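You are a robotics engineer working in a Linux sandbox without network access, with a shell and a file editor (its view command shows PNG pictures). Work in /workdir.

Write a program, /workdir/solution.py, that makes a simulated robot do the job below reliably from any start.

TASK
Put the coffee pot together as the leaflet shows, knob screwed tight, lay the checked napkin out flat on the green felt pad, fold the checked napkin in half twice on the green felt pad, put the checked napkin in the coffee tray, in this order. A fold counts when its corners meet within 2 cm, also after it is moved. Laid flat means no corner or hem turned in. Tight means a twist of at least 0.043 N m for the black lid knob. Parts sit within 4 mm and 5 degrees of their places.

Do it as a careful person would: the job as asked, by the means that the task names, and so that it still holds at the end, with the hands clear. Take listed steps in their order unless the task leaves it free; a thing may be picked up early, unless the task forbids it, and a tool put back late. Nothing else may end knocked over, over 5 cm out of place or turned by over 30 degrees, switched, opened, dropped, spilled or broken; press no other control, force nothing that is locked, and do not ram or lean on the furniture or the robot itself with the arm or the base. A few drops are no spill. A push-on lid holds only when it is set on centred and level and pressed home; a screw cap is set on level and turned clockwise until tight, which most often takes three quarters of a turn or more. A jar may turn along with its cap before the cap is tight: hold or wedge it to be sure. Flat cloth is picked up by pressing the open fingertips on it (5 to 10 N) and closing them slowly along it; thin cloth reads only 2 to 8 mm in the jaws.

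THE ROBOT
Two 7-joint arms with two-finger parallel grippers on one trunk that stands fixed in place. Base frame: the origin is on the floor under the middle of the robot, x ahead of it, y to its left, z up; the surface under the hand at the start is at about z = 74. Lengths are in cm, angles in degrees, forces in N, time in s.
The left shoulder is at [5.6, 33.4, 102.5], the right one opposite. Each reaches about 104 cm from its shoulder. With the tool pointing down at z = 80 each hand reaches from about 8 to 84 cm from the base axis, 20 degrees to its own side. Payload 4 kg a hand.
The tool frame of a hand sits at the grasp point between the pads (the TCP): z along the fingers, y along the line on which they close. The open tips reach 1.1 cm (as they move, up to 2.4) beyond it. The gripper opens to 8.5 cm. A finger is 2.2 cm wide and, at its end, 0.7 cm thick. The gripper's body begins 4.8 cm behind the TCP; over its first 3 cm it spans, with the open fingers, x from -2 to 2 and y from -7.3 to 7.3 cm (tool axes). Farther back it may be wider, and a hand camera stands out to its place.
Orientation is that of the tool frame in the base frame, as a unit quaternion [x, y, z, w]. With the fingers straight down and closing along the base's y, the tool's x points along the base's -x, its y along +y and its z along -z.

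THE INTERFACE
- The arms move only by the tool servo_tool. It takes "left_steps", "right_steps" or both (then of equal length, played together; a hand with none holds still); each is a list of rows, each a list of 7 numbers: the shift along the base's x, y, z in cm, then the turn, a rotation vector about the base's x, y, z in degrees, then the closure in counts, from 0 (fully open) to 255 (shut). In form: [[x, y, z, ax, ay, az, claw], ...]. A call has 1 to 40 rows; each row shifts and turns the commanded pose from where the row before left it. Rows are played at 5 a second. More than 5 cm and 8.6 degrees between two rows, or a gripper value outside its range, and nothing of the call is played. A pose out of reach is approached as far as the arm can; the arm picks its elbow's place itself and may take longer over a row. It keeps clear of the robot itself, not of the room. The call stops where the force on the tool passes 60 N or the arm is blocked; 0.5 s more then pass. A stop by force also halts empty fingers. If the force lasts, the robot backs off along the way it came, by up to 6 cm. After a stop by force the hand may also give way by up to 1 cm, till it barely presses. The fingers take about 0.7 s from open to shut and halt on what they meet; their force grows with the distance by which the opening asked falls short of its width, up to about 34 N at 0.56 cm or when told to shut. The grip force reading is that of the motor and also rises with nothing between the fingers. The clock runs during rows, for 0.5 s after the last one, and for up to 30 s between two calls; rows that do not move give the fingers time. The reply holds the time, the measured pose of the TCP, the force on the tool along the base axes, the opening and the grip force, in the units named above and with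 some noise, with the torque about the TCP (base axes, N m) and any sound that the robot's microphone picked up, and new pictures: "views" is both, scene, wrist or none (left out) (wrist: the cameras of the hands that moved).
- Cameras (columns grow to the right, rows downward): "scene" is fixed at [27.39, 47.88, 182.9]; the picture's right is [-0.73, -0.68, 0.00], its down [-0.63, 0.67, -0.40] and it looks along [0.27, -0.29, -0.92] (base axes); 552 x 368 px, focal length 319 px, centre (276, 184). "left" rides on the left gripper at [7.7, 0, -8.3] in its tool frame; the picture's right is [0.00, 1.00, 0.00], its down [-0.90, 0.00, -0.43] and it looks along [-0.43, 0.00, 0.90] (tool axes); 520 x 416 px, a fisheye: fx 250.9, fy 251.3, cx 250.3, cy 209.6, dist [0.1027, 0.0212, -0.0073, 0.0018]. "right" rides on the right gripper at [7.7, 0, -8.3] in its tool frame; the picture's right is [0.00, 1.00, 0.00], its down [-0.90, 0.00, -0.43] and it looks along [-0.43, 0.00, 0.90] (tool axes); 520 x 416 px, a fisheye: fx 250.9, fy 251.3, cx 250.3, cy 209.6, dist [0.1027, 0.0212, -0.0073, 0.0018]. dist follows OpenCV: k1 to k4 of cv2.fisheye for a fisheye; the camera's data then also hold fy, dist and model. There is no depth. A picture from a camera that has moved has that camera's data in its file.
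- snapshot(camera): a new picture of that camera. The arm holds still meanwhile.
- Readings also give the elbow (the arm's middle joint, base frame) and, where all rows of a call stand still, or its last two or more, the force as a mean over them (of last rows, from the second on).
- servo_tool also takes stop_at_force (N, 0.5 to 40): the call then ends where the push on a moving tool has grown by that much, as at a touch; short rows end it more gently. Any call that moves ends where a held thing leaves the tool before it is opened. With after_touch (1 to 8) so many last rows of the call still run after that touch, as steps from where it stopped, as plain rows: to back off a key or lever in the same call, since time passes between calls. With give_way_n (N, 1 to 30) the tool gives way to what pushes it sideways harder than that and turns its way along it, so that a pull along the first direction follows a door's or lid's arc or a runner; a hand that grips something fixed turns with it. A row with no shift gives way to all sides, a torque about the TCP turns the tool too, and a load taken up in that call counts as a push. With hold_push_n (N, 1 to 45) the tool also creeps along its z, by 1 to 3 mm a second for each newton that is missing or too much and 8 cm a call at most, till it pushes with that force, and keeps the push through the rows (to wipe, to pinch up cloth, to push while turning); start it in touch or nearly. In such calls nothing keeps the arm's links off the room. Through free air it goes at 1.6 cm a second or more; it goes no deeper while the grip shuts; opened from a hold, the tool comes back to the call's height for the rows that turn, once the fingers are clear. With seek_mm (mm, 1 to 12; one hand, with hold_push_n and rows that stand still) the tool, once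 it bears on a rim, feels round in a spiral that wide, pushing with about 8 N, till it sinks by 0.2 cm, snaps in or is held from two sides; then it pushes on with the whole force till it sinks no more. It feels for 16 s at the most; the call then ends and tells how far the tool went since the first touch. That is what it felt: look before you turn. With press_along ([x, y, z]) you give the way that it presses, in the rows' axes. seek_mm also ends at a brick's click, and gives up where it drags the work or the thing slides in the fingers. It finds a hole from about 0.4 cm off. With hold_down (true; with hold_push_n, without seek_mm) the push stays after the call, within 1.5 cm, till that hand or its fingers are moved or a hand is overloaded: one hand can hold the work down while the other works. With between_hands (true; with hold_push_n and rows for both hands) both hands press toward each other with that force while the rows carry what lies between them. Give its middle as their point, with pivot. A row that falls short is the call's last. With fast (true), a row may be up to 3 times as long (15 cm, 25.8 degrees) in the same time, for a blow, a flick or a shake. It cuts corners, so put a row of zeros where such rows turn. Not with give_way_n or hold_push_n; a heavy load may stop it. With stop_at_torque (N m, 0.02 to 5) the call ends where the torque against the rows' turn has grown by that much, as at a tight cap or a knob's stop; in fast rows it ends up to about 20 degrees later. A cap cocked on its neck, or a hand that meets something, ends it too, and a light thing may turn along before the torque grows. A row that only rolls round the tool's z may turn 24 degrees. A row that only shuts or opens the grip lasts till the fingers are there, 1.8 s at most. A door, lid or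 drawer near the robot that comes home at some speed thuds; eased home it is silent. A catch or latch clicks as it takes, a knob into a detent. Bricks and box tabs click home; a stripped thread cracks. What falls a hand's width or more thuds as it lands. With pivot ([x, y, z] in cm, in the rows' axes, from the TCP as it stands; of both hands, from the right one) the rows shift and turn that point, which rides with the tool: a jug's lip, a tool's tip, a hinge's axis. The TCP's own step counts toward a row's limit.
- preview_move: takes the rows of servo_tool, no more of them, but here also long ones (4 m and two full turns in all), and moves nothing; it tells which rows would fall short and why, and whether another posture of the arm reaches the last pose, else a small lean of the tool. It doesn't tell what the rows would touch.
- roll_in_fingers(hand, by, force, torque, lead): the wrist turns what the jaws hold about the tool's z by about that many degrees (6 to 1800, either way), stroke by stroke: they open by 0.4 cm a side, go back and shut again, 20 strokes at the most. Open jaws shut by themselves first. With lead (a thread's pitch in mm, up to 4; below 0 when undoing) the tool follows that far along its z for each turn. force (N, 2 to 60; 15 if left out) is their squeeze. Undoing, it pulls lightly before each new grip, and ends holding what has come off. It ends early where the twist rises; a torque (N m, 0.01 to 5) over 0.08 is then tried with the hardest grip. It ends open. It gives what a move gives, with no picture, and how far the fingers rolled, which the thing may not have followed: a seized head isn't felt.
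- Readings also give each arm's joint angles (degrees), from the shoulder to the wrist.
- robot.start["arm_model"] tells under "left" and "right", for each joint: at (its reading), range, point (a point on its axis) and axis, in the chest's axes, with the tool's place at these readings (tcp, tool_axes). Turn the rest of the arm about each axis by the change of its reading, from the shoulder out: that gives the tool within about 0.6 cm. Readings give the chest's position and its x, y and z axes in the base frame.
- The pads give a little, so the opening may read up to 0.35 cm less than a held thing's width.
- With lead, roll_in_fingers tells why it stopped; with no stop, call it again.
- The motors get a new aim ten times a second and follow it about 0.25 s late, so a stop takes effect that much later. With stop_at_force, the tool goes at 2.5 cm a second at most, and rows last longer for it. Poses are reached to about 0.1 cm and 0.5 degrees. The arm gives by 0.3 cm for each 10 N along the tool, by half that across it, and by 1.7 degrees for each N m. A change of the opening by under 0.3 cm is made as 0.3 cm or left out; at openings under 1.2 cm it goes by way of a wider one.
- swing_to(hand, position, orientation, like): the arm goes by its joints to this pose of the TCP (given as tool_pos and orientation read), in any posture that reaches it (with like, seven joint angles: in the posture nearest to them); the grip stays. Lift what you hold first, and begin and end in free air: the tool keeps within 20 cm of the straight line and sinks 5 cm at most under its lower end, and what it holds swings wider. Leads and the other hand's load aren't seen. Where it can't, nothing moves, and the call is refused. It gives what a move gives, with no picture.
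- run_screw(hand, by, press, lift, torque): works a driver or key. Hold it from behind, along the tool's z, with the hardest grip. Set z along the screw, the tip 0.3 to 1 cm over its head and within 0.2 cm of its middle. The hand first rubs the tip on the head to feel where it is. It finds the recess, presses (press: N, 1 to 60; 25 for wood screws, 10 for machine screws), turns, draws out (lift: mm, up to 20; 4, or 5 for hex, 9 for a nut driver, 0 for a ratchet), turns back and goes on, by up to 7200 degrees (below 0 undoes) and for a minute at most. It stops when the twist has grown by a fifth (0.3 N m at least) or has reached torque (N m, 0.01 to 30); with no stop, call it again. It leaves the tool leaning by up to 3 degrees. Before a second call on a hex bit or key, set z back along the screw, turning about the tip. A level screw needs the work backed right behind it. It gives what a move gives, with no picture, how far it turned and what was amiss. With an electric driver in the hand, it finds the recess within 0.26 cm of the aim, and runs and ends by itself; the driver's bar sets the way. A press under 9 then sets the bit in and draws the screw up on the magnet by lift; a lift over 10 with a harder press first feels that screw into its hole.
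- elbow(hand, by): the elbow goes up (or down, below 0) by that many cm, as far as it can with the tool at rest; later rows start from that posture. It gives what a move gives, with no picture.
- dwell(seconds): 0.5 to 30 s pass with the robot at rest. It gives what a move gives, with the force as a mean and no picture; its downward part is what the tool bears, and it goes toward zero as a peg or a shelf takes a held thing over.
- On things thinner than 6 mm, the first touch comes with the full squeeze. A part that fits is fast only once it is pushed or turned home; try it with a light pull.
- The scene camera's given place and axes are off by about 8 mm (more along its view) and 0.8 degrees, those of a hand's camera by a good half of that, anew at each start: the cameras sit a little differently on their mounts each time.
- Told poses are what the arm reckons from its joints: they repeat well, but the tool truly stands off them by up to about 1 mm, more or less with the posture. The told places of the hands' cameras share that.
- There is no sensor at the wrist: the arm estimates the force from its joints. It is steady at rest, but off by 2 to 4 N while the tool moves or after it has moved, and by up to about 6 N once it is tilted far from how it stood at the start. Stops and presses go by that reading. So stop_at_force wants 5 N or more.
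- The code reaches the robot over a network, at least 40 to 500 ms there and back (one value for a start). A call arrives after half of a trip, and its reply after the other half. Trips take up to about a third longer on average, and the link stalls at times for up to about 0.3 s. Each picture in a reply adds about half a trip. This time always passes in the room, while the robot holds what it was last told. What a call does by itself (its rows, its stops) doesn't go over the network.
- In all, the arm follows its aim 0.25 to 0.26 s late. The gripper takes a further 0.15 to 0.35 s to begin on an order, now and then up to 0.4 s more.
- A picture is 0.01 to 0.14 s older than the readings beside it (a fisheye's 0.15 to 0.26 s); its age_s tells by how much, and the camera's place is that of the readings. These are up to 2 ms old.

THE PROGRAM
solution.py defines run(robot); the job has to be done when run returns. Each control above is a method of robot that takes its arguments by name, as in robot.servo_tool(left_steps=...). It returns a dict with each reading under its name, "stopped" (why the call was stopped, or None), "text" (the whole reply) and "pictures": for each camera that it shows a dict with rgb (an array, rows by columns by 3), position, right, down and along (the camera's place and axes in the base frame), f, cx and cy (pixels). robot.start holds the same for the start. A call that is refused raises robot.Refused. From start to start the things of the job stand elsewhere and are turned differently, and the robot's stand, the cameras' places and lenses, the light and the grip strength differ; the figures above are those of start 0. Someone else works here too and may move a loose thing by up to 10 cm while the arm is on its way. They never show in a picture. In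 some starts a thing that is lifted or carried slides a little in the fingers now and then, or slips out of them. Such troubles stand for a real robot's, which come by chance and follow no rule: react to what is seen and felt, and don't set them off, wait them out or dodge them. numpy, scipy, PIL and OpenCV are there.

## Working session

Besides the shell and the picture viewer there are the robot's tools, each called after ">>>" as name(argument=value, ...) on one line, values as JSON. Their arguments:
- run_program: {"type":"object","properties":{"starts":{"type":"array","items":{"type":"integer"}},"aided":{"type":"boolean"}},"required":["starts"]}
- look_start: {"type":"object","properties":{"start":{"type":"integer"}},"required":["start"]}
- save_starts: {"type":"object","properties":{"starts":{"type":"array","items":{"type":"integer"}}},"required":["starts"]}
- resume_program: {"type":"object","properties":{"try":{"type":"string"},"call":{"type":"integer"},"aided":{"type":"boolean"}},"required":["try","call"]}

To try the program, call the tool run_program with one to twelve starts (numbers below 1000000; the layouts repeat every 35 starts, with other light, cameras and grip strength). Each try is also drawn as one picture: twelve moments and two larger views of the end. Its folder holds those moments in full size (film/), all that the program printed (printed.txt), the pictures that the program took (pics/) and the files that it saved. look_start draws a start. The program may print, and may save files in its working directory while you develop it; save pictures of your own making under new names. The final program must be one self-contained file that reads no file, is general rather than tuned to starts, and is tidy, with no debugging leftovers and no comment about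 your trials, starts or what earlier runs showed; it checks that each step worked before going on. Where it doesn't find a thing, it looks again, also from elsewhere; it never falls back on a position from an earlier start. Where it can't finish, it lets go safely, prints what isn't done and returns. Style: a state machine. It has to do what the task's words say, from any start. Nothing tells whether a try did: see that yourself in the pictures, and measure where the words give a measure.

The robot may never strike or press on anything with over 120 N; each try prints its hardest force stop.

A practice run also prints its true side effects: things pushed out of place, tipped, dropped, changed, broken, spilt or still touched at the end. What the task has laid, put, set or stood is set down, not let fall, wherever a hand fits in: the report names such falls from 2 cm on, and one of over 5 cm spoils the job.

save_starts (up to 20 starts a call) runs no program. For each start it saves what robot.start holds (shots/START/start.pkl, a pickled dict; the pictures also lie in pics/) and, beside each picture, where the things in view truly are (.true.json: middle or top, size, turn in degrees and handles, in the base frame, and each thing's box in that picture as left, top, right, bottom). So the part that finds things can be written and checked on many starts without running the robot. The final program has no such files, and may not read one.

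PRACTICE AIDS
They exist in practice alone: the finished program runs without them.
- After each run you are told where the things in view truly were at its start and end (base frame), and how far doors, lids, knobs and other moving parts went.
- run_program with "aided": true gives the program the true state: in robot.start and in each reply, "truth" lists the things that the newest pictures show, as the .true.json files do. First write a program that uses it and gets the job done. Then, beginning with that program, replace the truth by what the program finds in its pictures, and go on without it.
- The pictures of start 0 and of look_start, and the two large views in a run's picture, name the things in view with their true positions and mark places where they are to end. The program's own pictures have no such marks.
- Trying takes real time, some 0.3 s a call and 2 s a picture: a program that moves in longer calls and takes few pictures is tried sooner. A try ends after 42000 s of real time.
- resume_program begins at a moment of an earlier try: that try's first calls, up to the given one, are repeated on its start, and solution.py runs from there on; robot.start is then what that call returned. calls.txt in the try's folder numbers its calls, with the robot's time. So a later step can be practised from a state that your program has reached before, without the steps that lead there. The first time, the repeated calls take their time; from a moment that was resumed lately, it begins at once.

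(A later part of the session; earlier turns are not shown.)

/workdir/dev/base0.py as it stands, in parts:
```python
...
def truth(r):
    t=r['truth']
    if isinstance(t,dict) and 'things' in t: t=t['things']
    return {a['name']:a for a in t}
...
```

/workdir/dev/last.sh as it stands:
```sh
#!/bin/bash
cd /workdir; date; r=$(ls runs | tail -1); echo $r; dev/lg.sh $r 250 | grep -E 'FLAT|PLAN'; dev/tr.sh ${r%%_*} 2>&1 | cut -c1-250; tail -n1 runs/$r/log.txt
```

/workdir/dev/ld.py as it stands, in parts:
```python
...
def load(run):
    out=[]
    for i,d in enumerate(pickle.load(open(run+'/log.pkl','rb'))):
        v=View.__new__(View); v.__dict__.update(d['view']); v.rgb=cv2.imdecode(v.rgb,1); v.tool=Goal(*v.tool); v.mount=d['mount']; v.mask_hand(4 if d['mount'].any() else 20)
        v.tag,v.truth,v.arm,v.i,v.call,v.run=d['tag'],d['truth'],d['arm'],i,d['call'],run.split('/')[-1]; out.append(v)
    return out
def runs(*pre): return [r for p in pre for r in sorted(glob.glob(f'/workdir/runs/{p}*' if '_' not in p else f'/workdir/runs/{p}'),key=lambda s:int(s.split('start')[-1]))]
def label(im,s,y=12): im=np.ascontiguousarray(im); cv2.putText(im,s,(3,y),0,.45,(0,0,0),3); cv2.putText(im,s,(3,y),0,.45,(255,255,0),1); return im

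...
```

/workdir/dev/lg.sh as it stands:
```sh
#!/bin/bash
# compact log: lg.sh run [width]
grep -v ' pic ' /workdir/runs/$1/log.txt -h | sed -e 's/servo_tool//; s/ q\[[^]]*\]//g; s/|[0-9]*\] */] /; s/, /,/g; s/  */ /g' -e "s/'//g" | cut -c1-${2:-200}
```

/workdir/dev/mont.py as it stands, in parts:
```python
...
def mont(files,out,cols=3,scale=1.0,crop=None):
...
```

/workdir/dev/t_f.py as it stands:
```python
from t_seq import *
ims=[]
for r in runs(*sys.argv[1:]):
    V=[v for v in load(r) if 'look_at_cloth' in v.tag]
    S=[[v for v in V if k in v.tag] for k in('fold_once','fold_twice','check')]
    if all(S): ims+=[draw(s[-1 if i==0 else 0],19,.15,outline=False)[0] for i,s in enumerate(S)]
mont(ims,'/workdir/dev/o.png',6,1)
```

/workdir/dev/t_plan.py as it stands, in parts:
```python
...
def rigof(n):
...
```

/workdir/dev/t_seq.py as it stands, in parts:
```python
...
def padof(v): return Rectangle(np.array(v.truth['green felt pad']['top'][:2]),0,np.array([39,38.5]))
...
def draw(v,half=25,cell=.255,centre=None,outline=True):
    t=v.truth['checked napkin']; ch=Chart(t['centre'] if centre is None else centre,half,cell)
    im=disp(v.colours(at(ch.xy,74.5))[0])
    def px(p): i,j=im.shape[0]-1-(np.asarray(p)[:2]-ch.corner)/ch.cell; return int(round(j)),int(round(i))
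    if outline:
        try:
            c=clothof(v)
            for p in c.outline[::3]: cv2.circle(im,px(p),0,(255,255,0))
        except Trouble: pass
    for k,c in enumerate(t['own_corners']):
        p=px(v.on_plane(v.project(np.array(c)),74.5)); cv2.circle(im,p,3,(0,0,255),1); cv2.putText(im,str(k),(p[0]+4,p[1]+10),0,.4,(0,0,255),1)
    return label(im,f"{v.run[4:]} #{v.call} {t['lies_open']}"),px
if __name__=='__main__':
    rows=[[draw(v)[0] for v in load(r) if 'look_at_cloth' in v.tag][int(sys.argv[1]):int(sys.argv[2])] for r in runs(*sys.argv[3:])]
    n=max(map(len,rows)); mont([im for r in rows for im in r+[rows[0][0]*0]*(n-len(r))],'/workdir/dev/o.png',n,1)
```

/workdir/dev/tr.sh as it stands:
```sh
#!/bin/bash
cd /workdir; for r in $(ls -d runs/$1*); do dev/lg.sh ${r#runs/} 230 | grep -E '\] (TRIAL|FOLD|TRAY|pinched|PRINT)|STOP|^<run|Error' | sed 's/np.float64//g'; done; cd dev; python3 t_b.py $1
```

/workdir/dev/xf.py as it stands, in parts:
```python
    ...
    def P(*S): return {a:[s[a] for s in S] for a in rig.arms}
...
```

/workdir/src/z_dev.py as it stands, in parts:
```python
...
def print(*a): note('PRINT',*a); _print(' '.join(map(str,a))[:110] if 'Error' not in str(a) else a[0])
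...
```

>>> resume_program(try="053_start5", call=103, aided=true)

```text
start 5: the program ran to its end; ended at 364 s after 42 calls; force stops 0; side effects: none; picture: runs/059_start5/film.png
truly, at the start (base frame, cm): blue enamel pot middle [67.5, 29.8, 80.0], turned 24.0 degrees; filter chamber middle [75.0, 46.5, 78.0], turned 94.0 degrees; coffee tamper middle [61.5, 45.4, 76.7], turned 124.0 degrees; water sieve middle [51.8, 60.1, 74.9], turned -166.0 degrees; enamel lid middle [47.2, 35.0, 75.5], turned -18.0 degrees; black lid knob middle [51.9, 47.5, 75.1], turned -37.0 degrees; checked napkin middle [56.9, -21.4, 75.5], its own corners [[49.5, -11.1, 74.5], [47.5, -18.6, 75.4], [66.1, -27.6, 74.1], [58.1, -14.6, 75.8]], 24% lying open; green felt pad top [63.0, 5.3, 74.4], turned -90.0 degrees; coffee tray top [89.7, -28.6, 74.5], turned -68.0 degrees
truly, at the end (base frame, cm): blue enamel pot middle [67.5, 29.8, 80.0], turned 24.0 degrees; filter chamber middle [75.0, 46.5, 78.0], turned 94.0 degrees; coffee tamper middle [61.5, 45.4, 76.7], turned 124.0 degrees; water sieve middle [51.8, 60.1, 74.9], turned -166.0 degrees; enamel lid middle [47.2, 35.0, 75.5], turned -18.0 degrees; black lid knob middle [51.9, 47.5, 75.1], turned -37.0 degrees; checked napkin middle [53.9, -4.9, 74.7], its own corners [[60.6, 3.3, 74.6], [60.9, 2.5, 74.6], [60.6, 2.4, 75.8], [60.6, 3.5, 74.5]], 26% lying open; green felt pad top [63.0, 5.3, 74.4], turned -90.0 degrees; coffee tray top [89.7, -28.6, 74.5], turned -68.0 degrees
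```

```bash
cd /workdir && dev/last.sh
```

```text
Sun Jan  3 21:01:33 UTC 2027
059_start5
[298] FOLD1 gaps [0.42 0.99] hems [30.9 15.35 31.16 15.23] miss [0.25 0.23 0.39 0.34] 0.38 [[77.7 4.7 74.6] [47.1 2.8 75.4] [46.8 3.1 74.5] [77.6 5.1 74.5]]
[312] FOLD1 gaps [0.42 1.34] hems [27.16 15.12 27.49 15.21] miss [0.24 0.24 0.41 0.26] 0.31 [[69.4 3. 74.6] [38.7 4.5 73.2] [39.5 4.9 72.2] [69.3 3.4 74.5]]
[322] TRIAL beside [4.96,5.04] [[69.4 3. 74.6] [38.7 4.5 73.2] [39.5 4.9 72.2] [69.3 3.4 74.5]]
[324] TRIAL in [4.96,5.04] [[69.4 3. 74.6] [38.6 4.5 73.5] [39.5 4.5 72.2] [69.3 3.4 74.5]]
[328] TRIAL shut [0.24,0.28] [[67.1 2.7 74.6] [37.8 3.6 74.5] [38.4 3.6 74.3] [67.2 3. 74.5]]
[331] TRIAL up [0.24,0.28] [[61. 2.9 74.6] [39.2 3.4 90.2] [39.3 3.5 89.7] [61.2 3.2 74.5]]
[336] TRIAL over [0.24,0.28] [[60.6 3. 74.6] [58.2 2.2 78.8] [58.1 2. 78.7] [60.6 3.3 74.5]]
[339] TRIAL down [0.28,0.32] [[60.6 3.1 74.6] [60.1 2.2 76.3] [60. 2.1 76.3] [60.6 3.4 74.5]]
[341] TRIAL out [1.56,1.6] [[60.6 3.3 74.6] [60.9 2.5 74.6] [60.6 2.4 75.8] [60.6 3.5 74.5]]
[364] FOLD2 gaps 1.70 hems [15.78 16. 15.55 15.98] miss [0.31 0.94 0.31 0.14] 0.48 [[60.6 3.3 74.6] [60.9 2.5 74.6] [60.6 2.4 75.8] [60.6 3.5 74.5]]
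[364|218] end
```

View /workdir/dev/o.png

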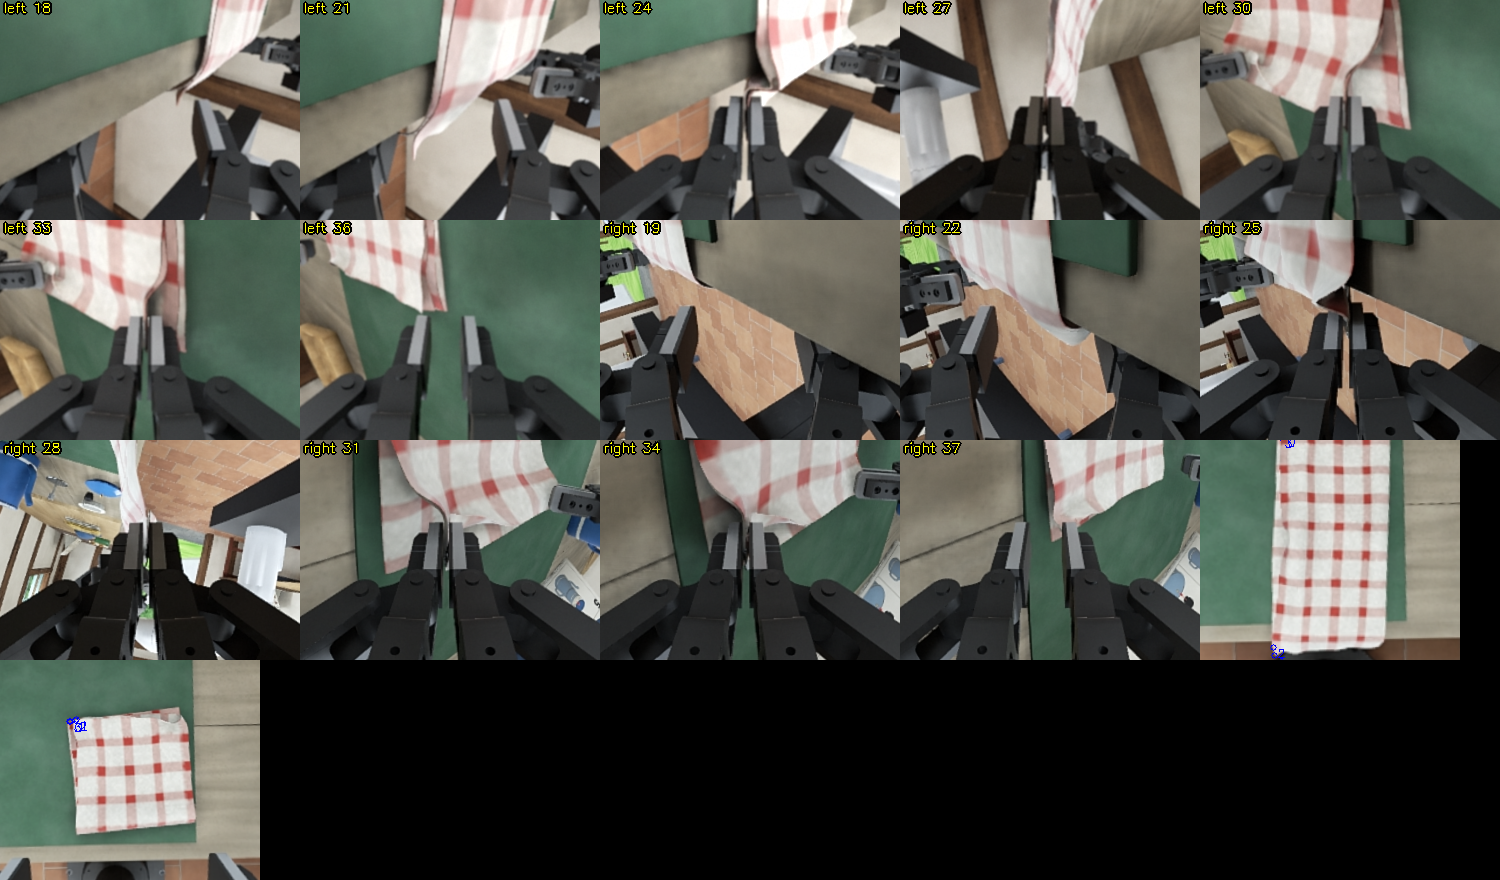

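```bash
cd /workdir && grep -v ' pic ' runs/059_start5/log.txt | sed -n 14,45p | cut -c1-260
```

```text
[312|75] FOLD1 gaps [0.42 1.34] hems [27.16 15.12 27.49 15.21] miss [0.24 0.24 0.41 0.26] 0.31 [[69.4  3.  74.6] [38.7  4.5 73.2] [39.5  4.9 72.2] [69.3  3.4 74.5]]
[316|78]    #15 servo_tool  |r [38.72, -15.53, 81.18] F[-0.8, -1.7, -1.2] T-0.04 g5.04 q[-53, 69, -57, 133, -18, 6, 28]  
[320|82]    #16 servo_tool  |l [38.63, 9.16, 81.24] F[3.1, -0.9, 0.3] T-0.69 g4.96 q[-46, 79, -68, 135, -58, -13, 63]  
[322|83]    #17 servo_tool  |l [39.14, 9.19, 74.11] F[3.4, -3.6, 0.9] T-0.59 g4.96 q[-46, 91, -62, 131, -49, -16, 66] |r [39.08, -15.56, 74.14] F[-2.5, -1.3, -2.4] T-0.41 g5.04 q[-52, 80, -51, 129, -13, 2, 33]  
[322|88] TRIAL beside [4.96, 5.04] [[69.4  3.  74.6] [38.7  4.5 73.2] [39.5  4.9 72.2] [69.3  3.4 74.5]]
[324|93]    #20 servo_tool  |l [39.26, 3.23, 74.22] F[3.5, -1.5, -0.4] T-0.69 g4.96 q[-38, 98, -69, 130, -47, -27, 61] |r [39.29, -9.59, 74.28] F[-3.5, -1.3, -3.4] T-0.5 g5.04 q[-44, 85, -55, 130, -15, -8, 31]  
[324|96] TRIAL in [4.96, 5.04] [[69.4  3.  74.6] [38.6  4.5 73.5] [39.5  4.5 72.2] [69.3  3.4 74.5]]
[328|111]    #23 servo_tool  |l [38.71, 4.69, 75.08] F[1.6, -6.2, 0.5] T-0.84 g0.24 q[-40, 96, -68, 131, -48, -25, 62] |r [38.87, -11.13, 75.12] F[-2.1, 3.3, -3.4] T-0.24 g0.28 q[-46, 82, -54, 131, -15, -6, 30]  
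[328|114] TRIAL shut [0.24, 0.28] [[67.1  2.7 74.6] [37.8  3.6 74.5] [38.4  3.6 74.3] [67.2  3.  74.5]]
[331|130]    #26 servo_tool  |l [39.36, 4.73, 90.49] F[3.0, -4.0, -1.0] T-0.78 g0.24 q[-39, 78, -95, 128, -98, -37, 15] |r [39.29, -11.11, 90.52] F[-2.3, -0.1, -3.4] T-0.29 g0.28 q[-38, 39, -49, 129, -53, 27, -28]  
[331|135] TRIAL up [0.24, 0.28] [[61.   2.9 74.6] [39.2  3.4 90.2] [39.3  3.5 89.7] [61.2  3.2 74.5]]
[336|164]    #29 servo_tool  |l [57.63, 3.07, 79.7] F[1.7, -4.4, -0.4] T-0.4 g0.24 q[-24, 81, -75, 88, -129, -41, -38] |r [57.61, -12.28, 79.68] F[-2.5, 1.5, -1.9] T-0.09 g0.28 q[-4, 53, -6, 91, -52, 51, -132]  
[336|170] TRIAL over [0.24, 0.28] [[60.6  3.  74.6] [58.2  2.2 78.8] [58.1  2.  78.7] [60.6  3.3 74.5]]
[339|182]    #32 servo_tool  |l [59.44, 3.07, 77.31] F[2.5, -3.2, 1.1] T-0.47 g0.28 q[-23, 83, -73, 84, -131, -41, -40] |r [59.48, -12.23, 77.29] F[-3.4, 2.1, -1.9] T-0.15 g0.32 q[-2, 56, -4, 88, -54, 51, -138]  
[339|186] TRIAL down [0.28, 0.32] [[60.6  3.1 74.6] [60.1  2.2 76.3] [60.   2.1 76.3] [60.6  3.4 74.5]]
[341|196]    #35 servo_tool  |l [59.58, 7.38, 78.8] F[1.3, -2.7, -0.5] T-0.48 g1.56 q[-28, 82, -75, 86, -132, -44, -38] |r [59.54, -16.4, 78.8] F[-1.5, 0.1, -2.3] T-0.34 g1.6 q[-6, 55, -2, 87, -52, 55, -137]  
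[341|198] TRIAL out [1.56, 1.6] [[60.6  3.3 74.6] [60.9  2.5 74.6] [60.6  2.4 75.8] [60.6  3.5 74.5]]
[344|200]    #38 servo_tool  |l [54.61, 6.49, 90.26] F[2.8, -1.0, 0.5] T-0.33 g1.56 q[-18, 65, -84, 85, -124, -69, -4] |r [54.53, -15.49, 90.19] F[-1.2, 0.0, -1.4] T0.07 g1.6 q[7, 34, -2, 92, -23, 54, -115]  
[349|204]    #39 servo_tool  |l [48.05, 41.22, 107.99] F[1.5, -1.7, 1.2] T-0.2 g8.48 q[-61, 55, -117, 94, -119, -100, 134]  
[359|212]    #40 swing_to  |l [48.01, 41.27, 107.98] F[0.9, -1.6, -1.6] T-0.34 g8.48 q[-17, 7, -4, 95, -3, 65, 14]  
[364|216]    #41 servo_tool  |r [50.71, -3.66, 95.04] F[-0.1, -0.5, -1.6] T-0.21 g8.52 q[23, 32, -20, 84, 18, 60, -48]  
[364|218] FOLD2 gaps 1.70 hems [15.78 16.   15.55 15.98] miss [0.31 0.94 0.31 0.14] 0.48 [[60.6  3.3 74.6] [60.9  2.5 74.6] [60.6  2.4 75.8] [60.6  3.5 74.5]]
[364|218] end
```

```bash
cd /workdir/dev && cat > t_wall.py <<'E'
from t_plan import *
ims=[]
for n in (0,5,8,2):
    rig=rigof(n); P=rig.robot.start['pictures']['scene']; im=np.ascontiguousarray(P['rgb']).copy(); p=rig.room.pad.centre
    A=np.c_[P['right'],P['down'],P['along']]
    def px(q): l=(np.array(q,float)-P['position'])@A; return int(P['cx']+P['f']*l[0]/l[2]),int(P['cy']+P['f']*l[1]/l[2])
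    for dy in (-50,-60,-70,-80):
        cv2.line(im,px([p[0]-22,p[1]+dy,74]),px([p[0]+45,p[1]+dy,74]),(255,255,0),1); cv2.line(im,px([-20,p[1]+dy,0]),px([30,p[1]+dy,0]),(0,255,255),1)
    ims.append(label(im,f'{n} {p}'))
mont(ims,'o.png',2,1.3)
E
python3 t_wall.py
```

```text
(no output)
```

View /workdir/dev/o.png

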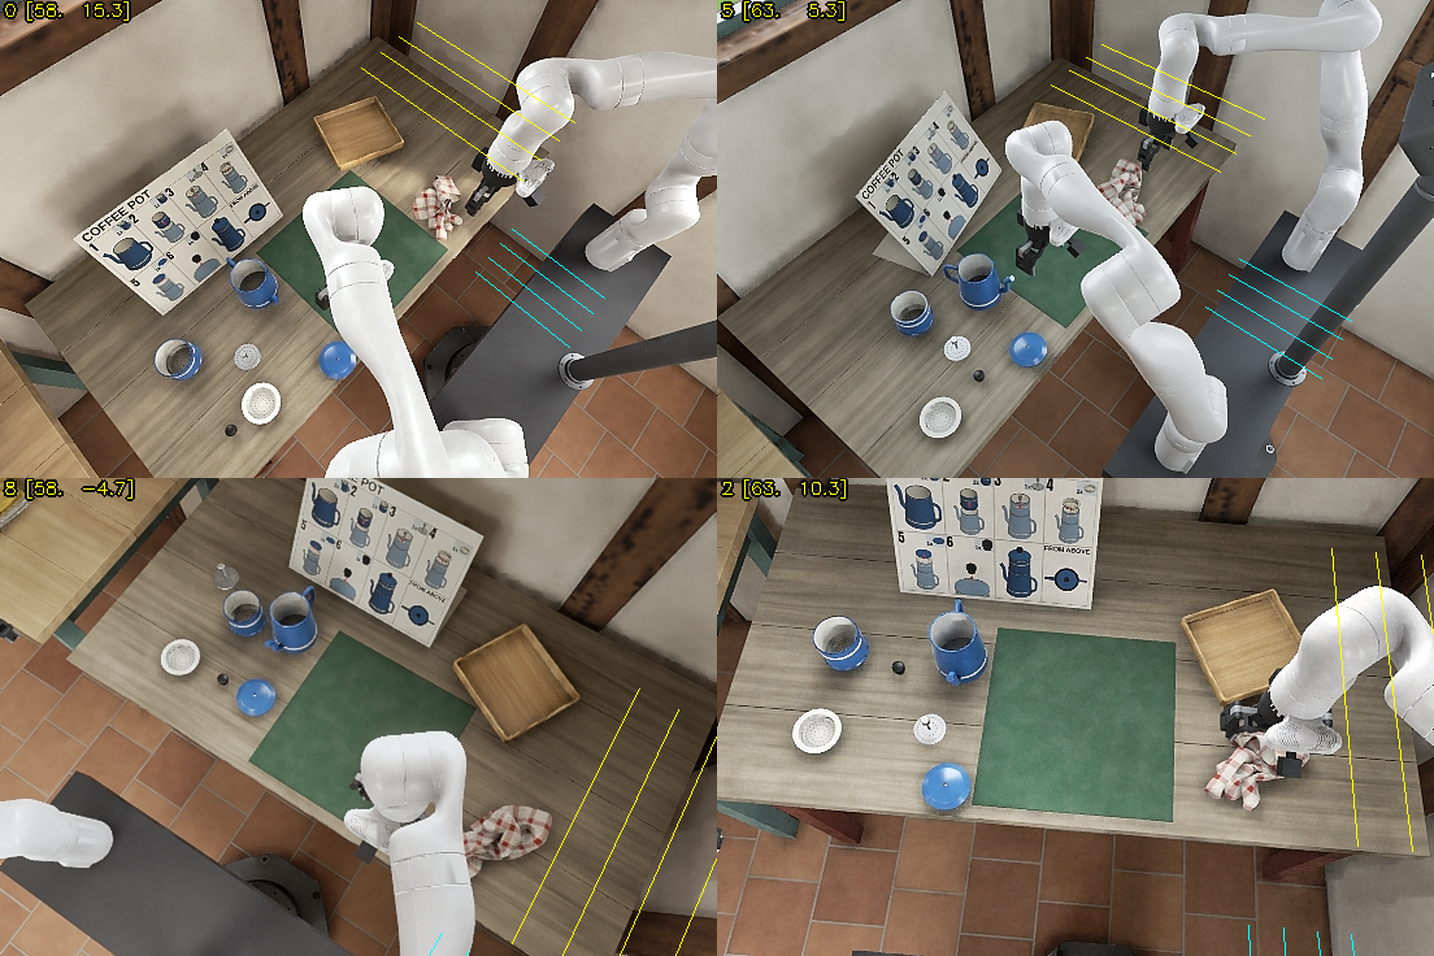

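```bash
cd /workdir/dev && cat > t_curl.py <<'E'
from t_seq import *
for r in runs('050'):
    out=[]
    for v in load(r):
        if 'look_at_cloth' in v.tag and 'assess' in v.tag:
            t=v.truth['checked napkin']; c=np.array(t['own_corners']); p=padof(v).centre
            if t['lies_open']>.85: out.append(f"{t['lies_open']}:"+','.join(('F' if q[0]>c[:,0].mean() else 'n')+f'{q[2]-74.5:.1f}'.replace('0.','.') for q in c))
            else: out.append(str(t['lies_open']))
    out=[o for i,o in enumerate(out) if i==0 or o!=out[i-1]]
    print(r[-7:],*out)
E
python3 t_curl.py
```

```text
_start0 0.2 0.45 0.69 0.72 0.73 0.71 0.87:F1.7,n-.1,n.0,F1.5 0.88:F1.3,n-.1,n.0,F1.4 0.29 0.19 0.37
_start1 0.23 0.37 0.79 0.22 0.35 0.8 0.97:F1.3,F.0,n.0,n1.1 0.95:F.1,F.0,n.0,n.6
_start2 0.2 0.36 0.96:n.0,F.0,F.0,n.0 0.98:n.0,F.0,F.0,n.0 0.97:n.0,F.0,F.0,n.0 0.99:n.0,F.0,F.0,n.0 0.98:n.0,F.0,F.0,n.0
_start3 0.19 0.42 0.46 0.82 1.0:F1.2,F.0,n.0,n.0 0.88:F.0,F.0,n.0,n.0 1.0:F.6,F.0,n.0,n.0 0.98:F.3,F.0,n.0,n.1
_start4 0.25 0.33 0.57 0.75 0.99:F.2,n.0,n.3,F.7 0.97:F.0,n.0,n.0,F.8
_start5 0.24 0.44 0.96:F1.9,F2.3,n.0,n.0 0.98:n.0,n.7,F1.3,F.8 0.98:n.0,n.5,F.9,F1.0 0.96:n.0,n.6,F.9,F1.0
_start6 0.19 0.28 0.32 0.78 0.89:n.0,n.4,F.0,F1.1 0.96:n.0,n.4,F.0,F.7 0.95:n.0,n.9,F.0,F.7 0.96:n.0,n.9,F.0,F.8 0.96:F1.6,F.0,n.5,n.0 0.95:F.8,F.0,n.4,n.0 0.94:F.4,F.0,n.5,n.0 0.94:F.2,F.0,n.6,n.0
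_start7 0.2 0.22 0.34 0.65 0.99:F.0,F1.6,n.1,n.7 0.97:F.0,F1.3,n.0,n.5
_start8 0.23 0.44 0.64 0.65 0.94:n.3,n1.3,F1.5,F.0 0.99:F.9,F.0,n.0,n.0 0.98:F.0,F.0,n.0,n.0
_start9 0.18 0.35 0.82 0.83 0.81 0.82 0.25 0.43 0.72 0.93:F.8,n.0,n.0,F2.1 0.95:F.5,n.0,n.0,F2.2 0.97:F.5,n.0,n.0,F1.5
start10 0.31 0.45 0.94:n.0,F1.1,F.0,n.0 0.96:n.0,F1.1,F.0,n.0 0.97:F1.9,n.0,n.0,F1.8 0.87:F.6,n.0,n.0,F2.2 0.98:n.0,F1.0,F.1,n.0 0.97:n.0,F1.0,F.1,n.0
start11 0.2 0.44 0.76 0.96:n.0,F1.0,F.2,n.0 0.98:n.0,F2.1,F.4,n.0 0.97:n.0,F2.0,F.4,n.0
```

```bash
cd /workdir/dev && cat > t_curl.py <<'E'
import re,sys,glob,numpy as np
for r in sorted(glob.glob('/workdir/runs/050*'),key=lambda s:int(s.split('start')[-1])):
    print(r[-7:],end=' '); cur=''
    for l in open(r+'/log.txt'):
        l=l.split('] ',1)[-1].strip()
        if l.startswith('plan'): cur+=' %s%.0f'%('T' if 'True' in l else 'N',float(l.split()[1]))
        if l.startswith('ONE'): cur+=' one'
        if l.startswith('pinched'): cur+=l[8:].replace(' ','')
        if l.startswith('STRETCH'): cur+='s%.0f'%float(l.split()[1])
        if l.startswith('CLOTH') and cur:
            f=[float(x) for x in re.findall(r'-?\d+\.\d*',l)]; c=np.array(f[-12:]).reshape(4,3); o=f[1]
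            if 's' in cur or 'one' in cur:
                F=c[np.argsort(-c[:,0])[:2]]; F=F[np.argsort(-F[:,1])]
                print(cur,'->',o,'L%.1f R%.1f'%tuple(F[:,2]-74.5) if o>.85 else '',end=';'); cur=''
        if l.startswith('FLAT'): break
    print()
E
python3 t_curl.py; python3 t_f.py 050
```

```text
_start0  one[0.93] -> 0.45 ; T30[0.25,0.19]s29 -> 0.69 ; T-22[0.0,0.0] T-19[0.0,0.0] T74[0.19,0.0] T72[0.28,0.15]s20 -> 0.71 ; T1[0.19,0.19]s25 -> 0.87 L1.7 R1.5; T-88[0.0,0.15] T-0[0.19,0.03] one[0.28] -> 0.19 ; one[0.15] -> 0.37 ;
_start1  one[0.21] -> 0.37 ; T14[0.21,0.17]s25 -> 0.79 ; T20[0.21,0.13] one[0.17] -> 0.35 ; T-16[0.21,0.17]s27 -> 0.8 ; T17[0.17,0.17]s27 -> 0.97 L1.3 R0.0;
_start2  one[0.27] -> 0.36 ; T-53[0.17,0.17]s26 -> 0.96 L0.0 R0.0;
_start3  one[0.24] -> 0.42 ; T25[0.2,0.0] T29 T-44[0.2,0.24]s27 -> 0.82 ; T5[0.15,0.15]s30 -> 1.0 L0.0 R1.2; N3[0.15,0.12]s29 -> 1.0 L0.0 R0.6;
_start4  one[0.2] -> 0.33 ; T11[0.15,0.24]s37 -> 0.57 ; T-57[0.2,0.2]s29 -> 0.75 ; T-15[0.15,0.2]s29 -> 0.99 L0.2 R0.7;
_start5  one[0.2] -> 0.44 ; T-54[0.24,0.2]s25 -> 0.96 L1.9 R2.3; T-6[0.16,0.16]s29 -> 0.98 L0.8 R1.3;
_start6  one[0.31] -> 0.28 ; one[0.25] -> 0.32 ; N-33[0.19,0.19]s21 -> 0.78 ; T5[0.15,0.19]s24 -> 0.89 L1.1 R0.0; N-1[0.15,0.15]s27 -> 0.96 L0.7 R0.0; T-0[0.0,0.15] T91[0.15,0.0] T1[0.15,0.15]s29 -> 0.96 L1.6 R0.0;
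_start7  one[0.0] -> 0.22 ; one[0.32] -> 0.34 ; T1[0.2,0.2]s27 -> 0.65 ; T-24[0.16,0.2]s28 -> 0.99 L0.0 R1.6;
_start8  one[0.2] -> 0.44 ; T19[0.24,0.2]s34 -> 0.64 ; T-25[0.16,0.0] T-23[0.08,0.16]s27 -> 0.94 L1.5 R0.0; T-2[0.16,0.16]s29 -> 0.99 L0.0 R0.9;
_start9  one[0.17] -> 0.35 ; N18[0.23,0.2]s23 -> 0.82 ; T-89[0.0,0.17] T-89[0.0,0.17] T-93[0.17,0.0] T4[0.29,0.12]s22 -> 0.25 ; one[0.2] -> 0.43 ; T21[0.2,0.2]s28 -> 0.72 ; T-22[0.17,0.2]s25 -> 0.93 L0.8 R2.1;
start10  one[0.15] -> 0.45 ; T-0[0.23,0.15]s25 -> 0.94 L0.0 R1.1; T4[0.19,0.0] T7[0.15,0.08]s28 -> 0.97 L1.8 R1.9; T7[0.15,0.15]s28 -> 0.98 L0.1 R1.0;
start11  one[0.16] -> 0.44 ; N-20[0.16,0.2]s32 -> 0.76 ; T-20[0.16,0.2]s27 -> 0.96 L0.2 R1.0;
```

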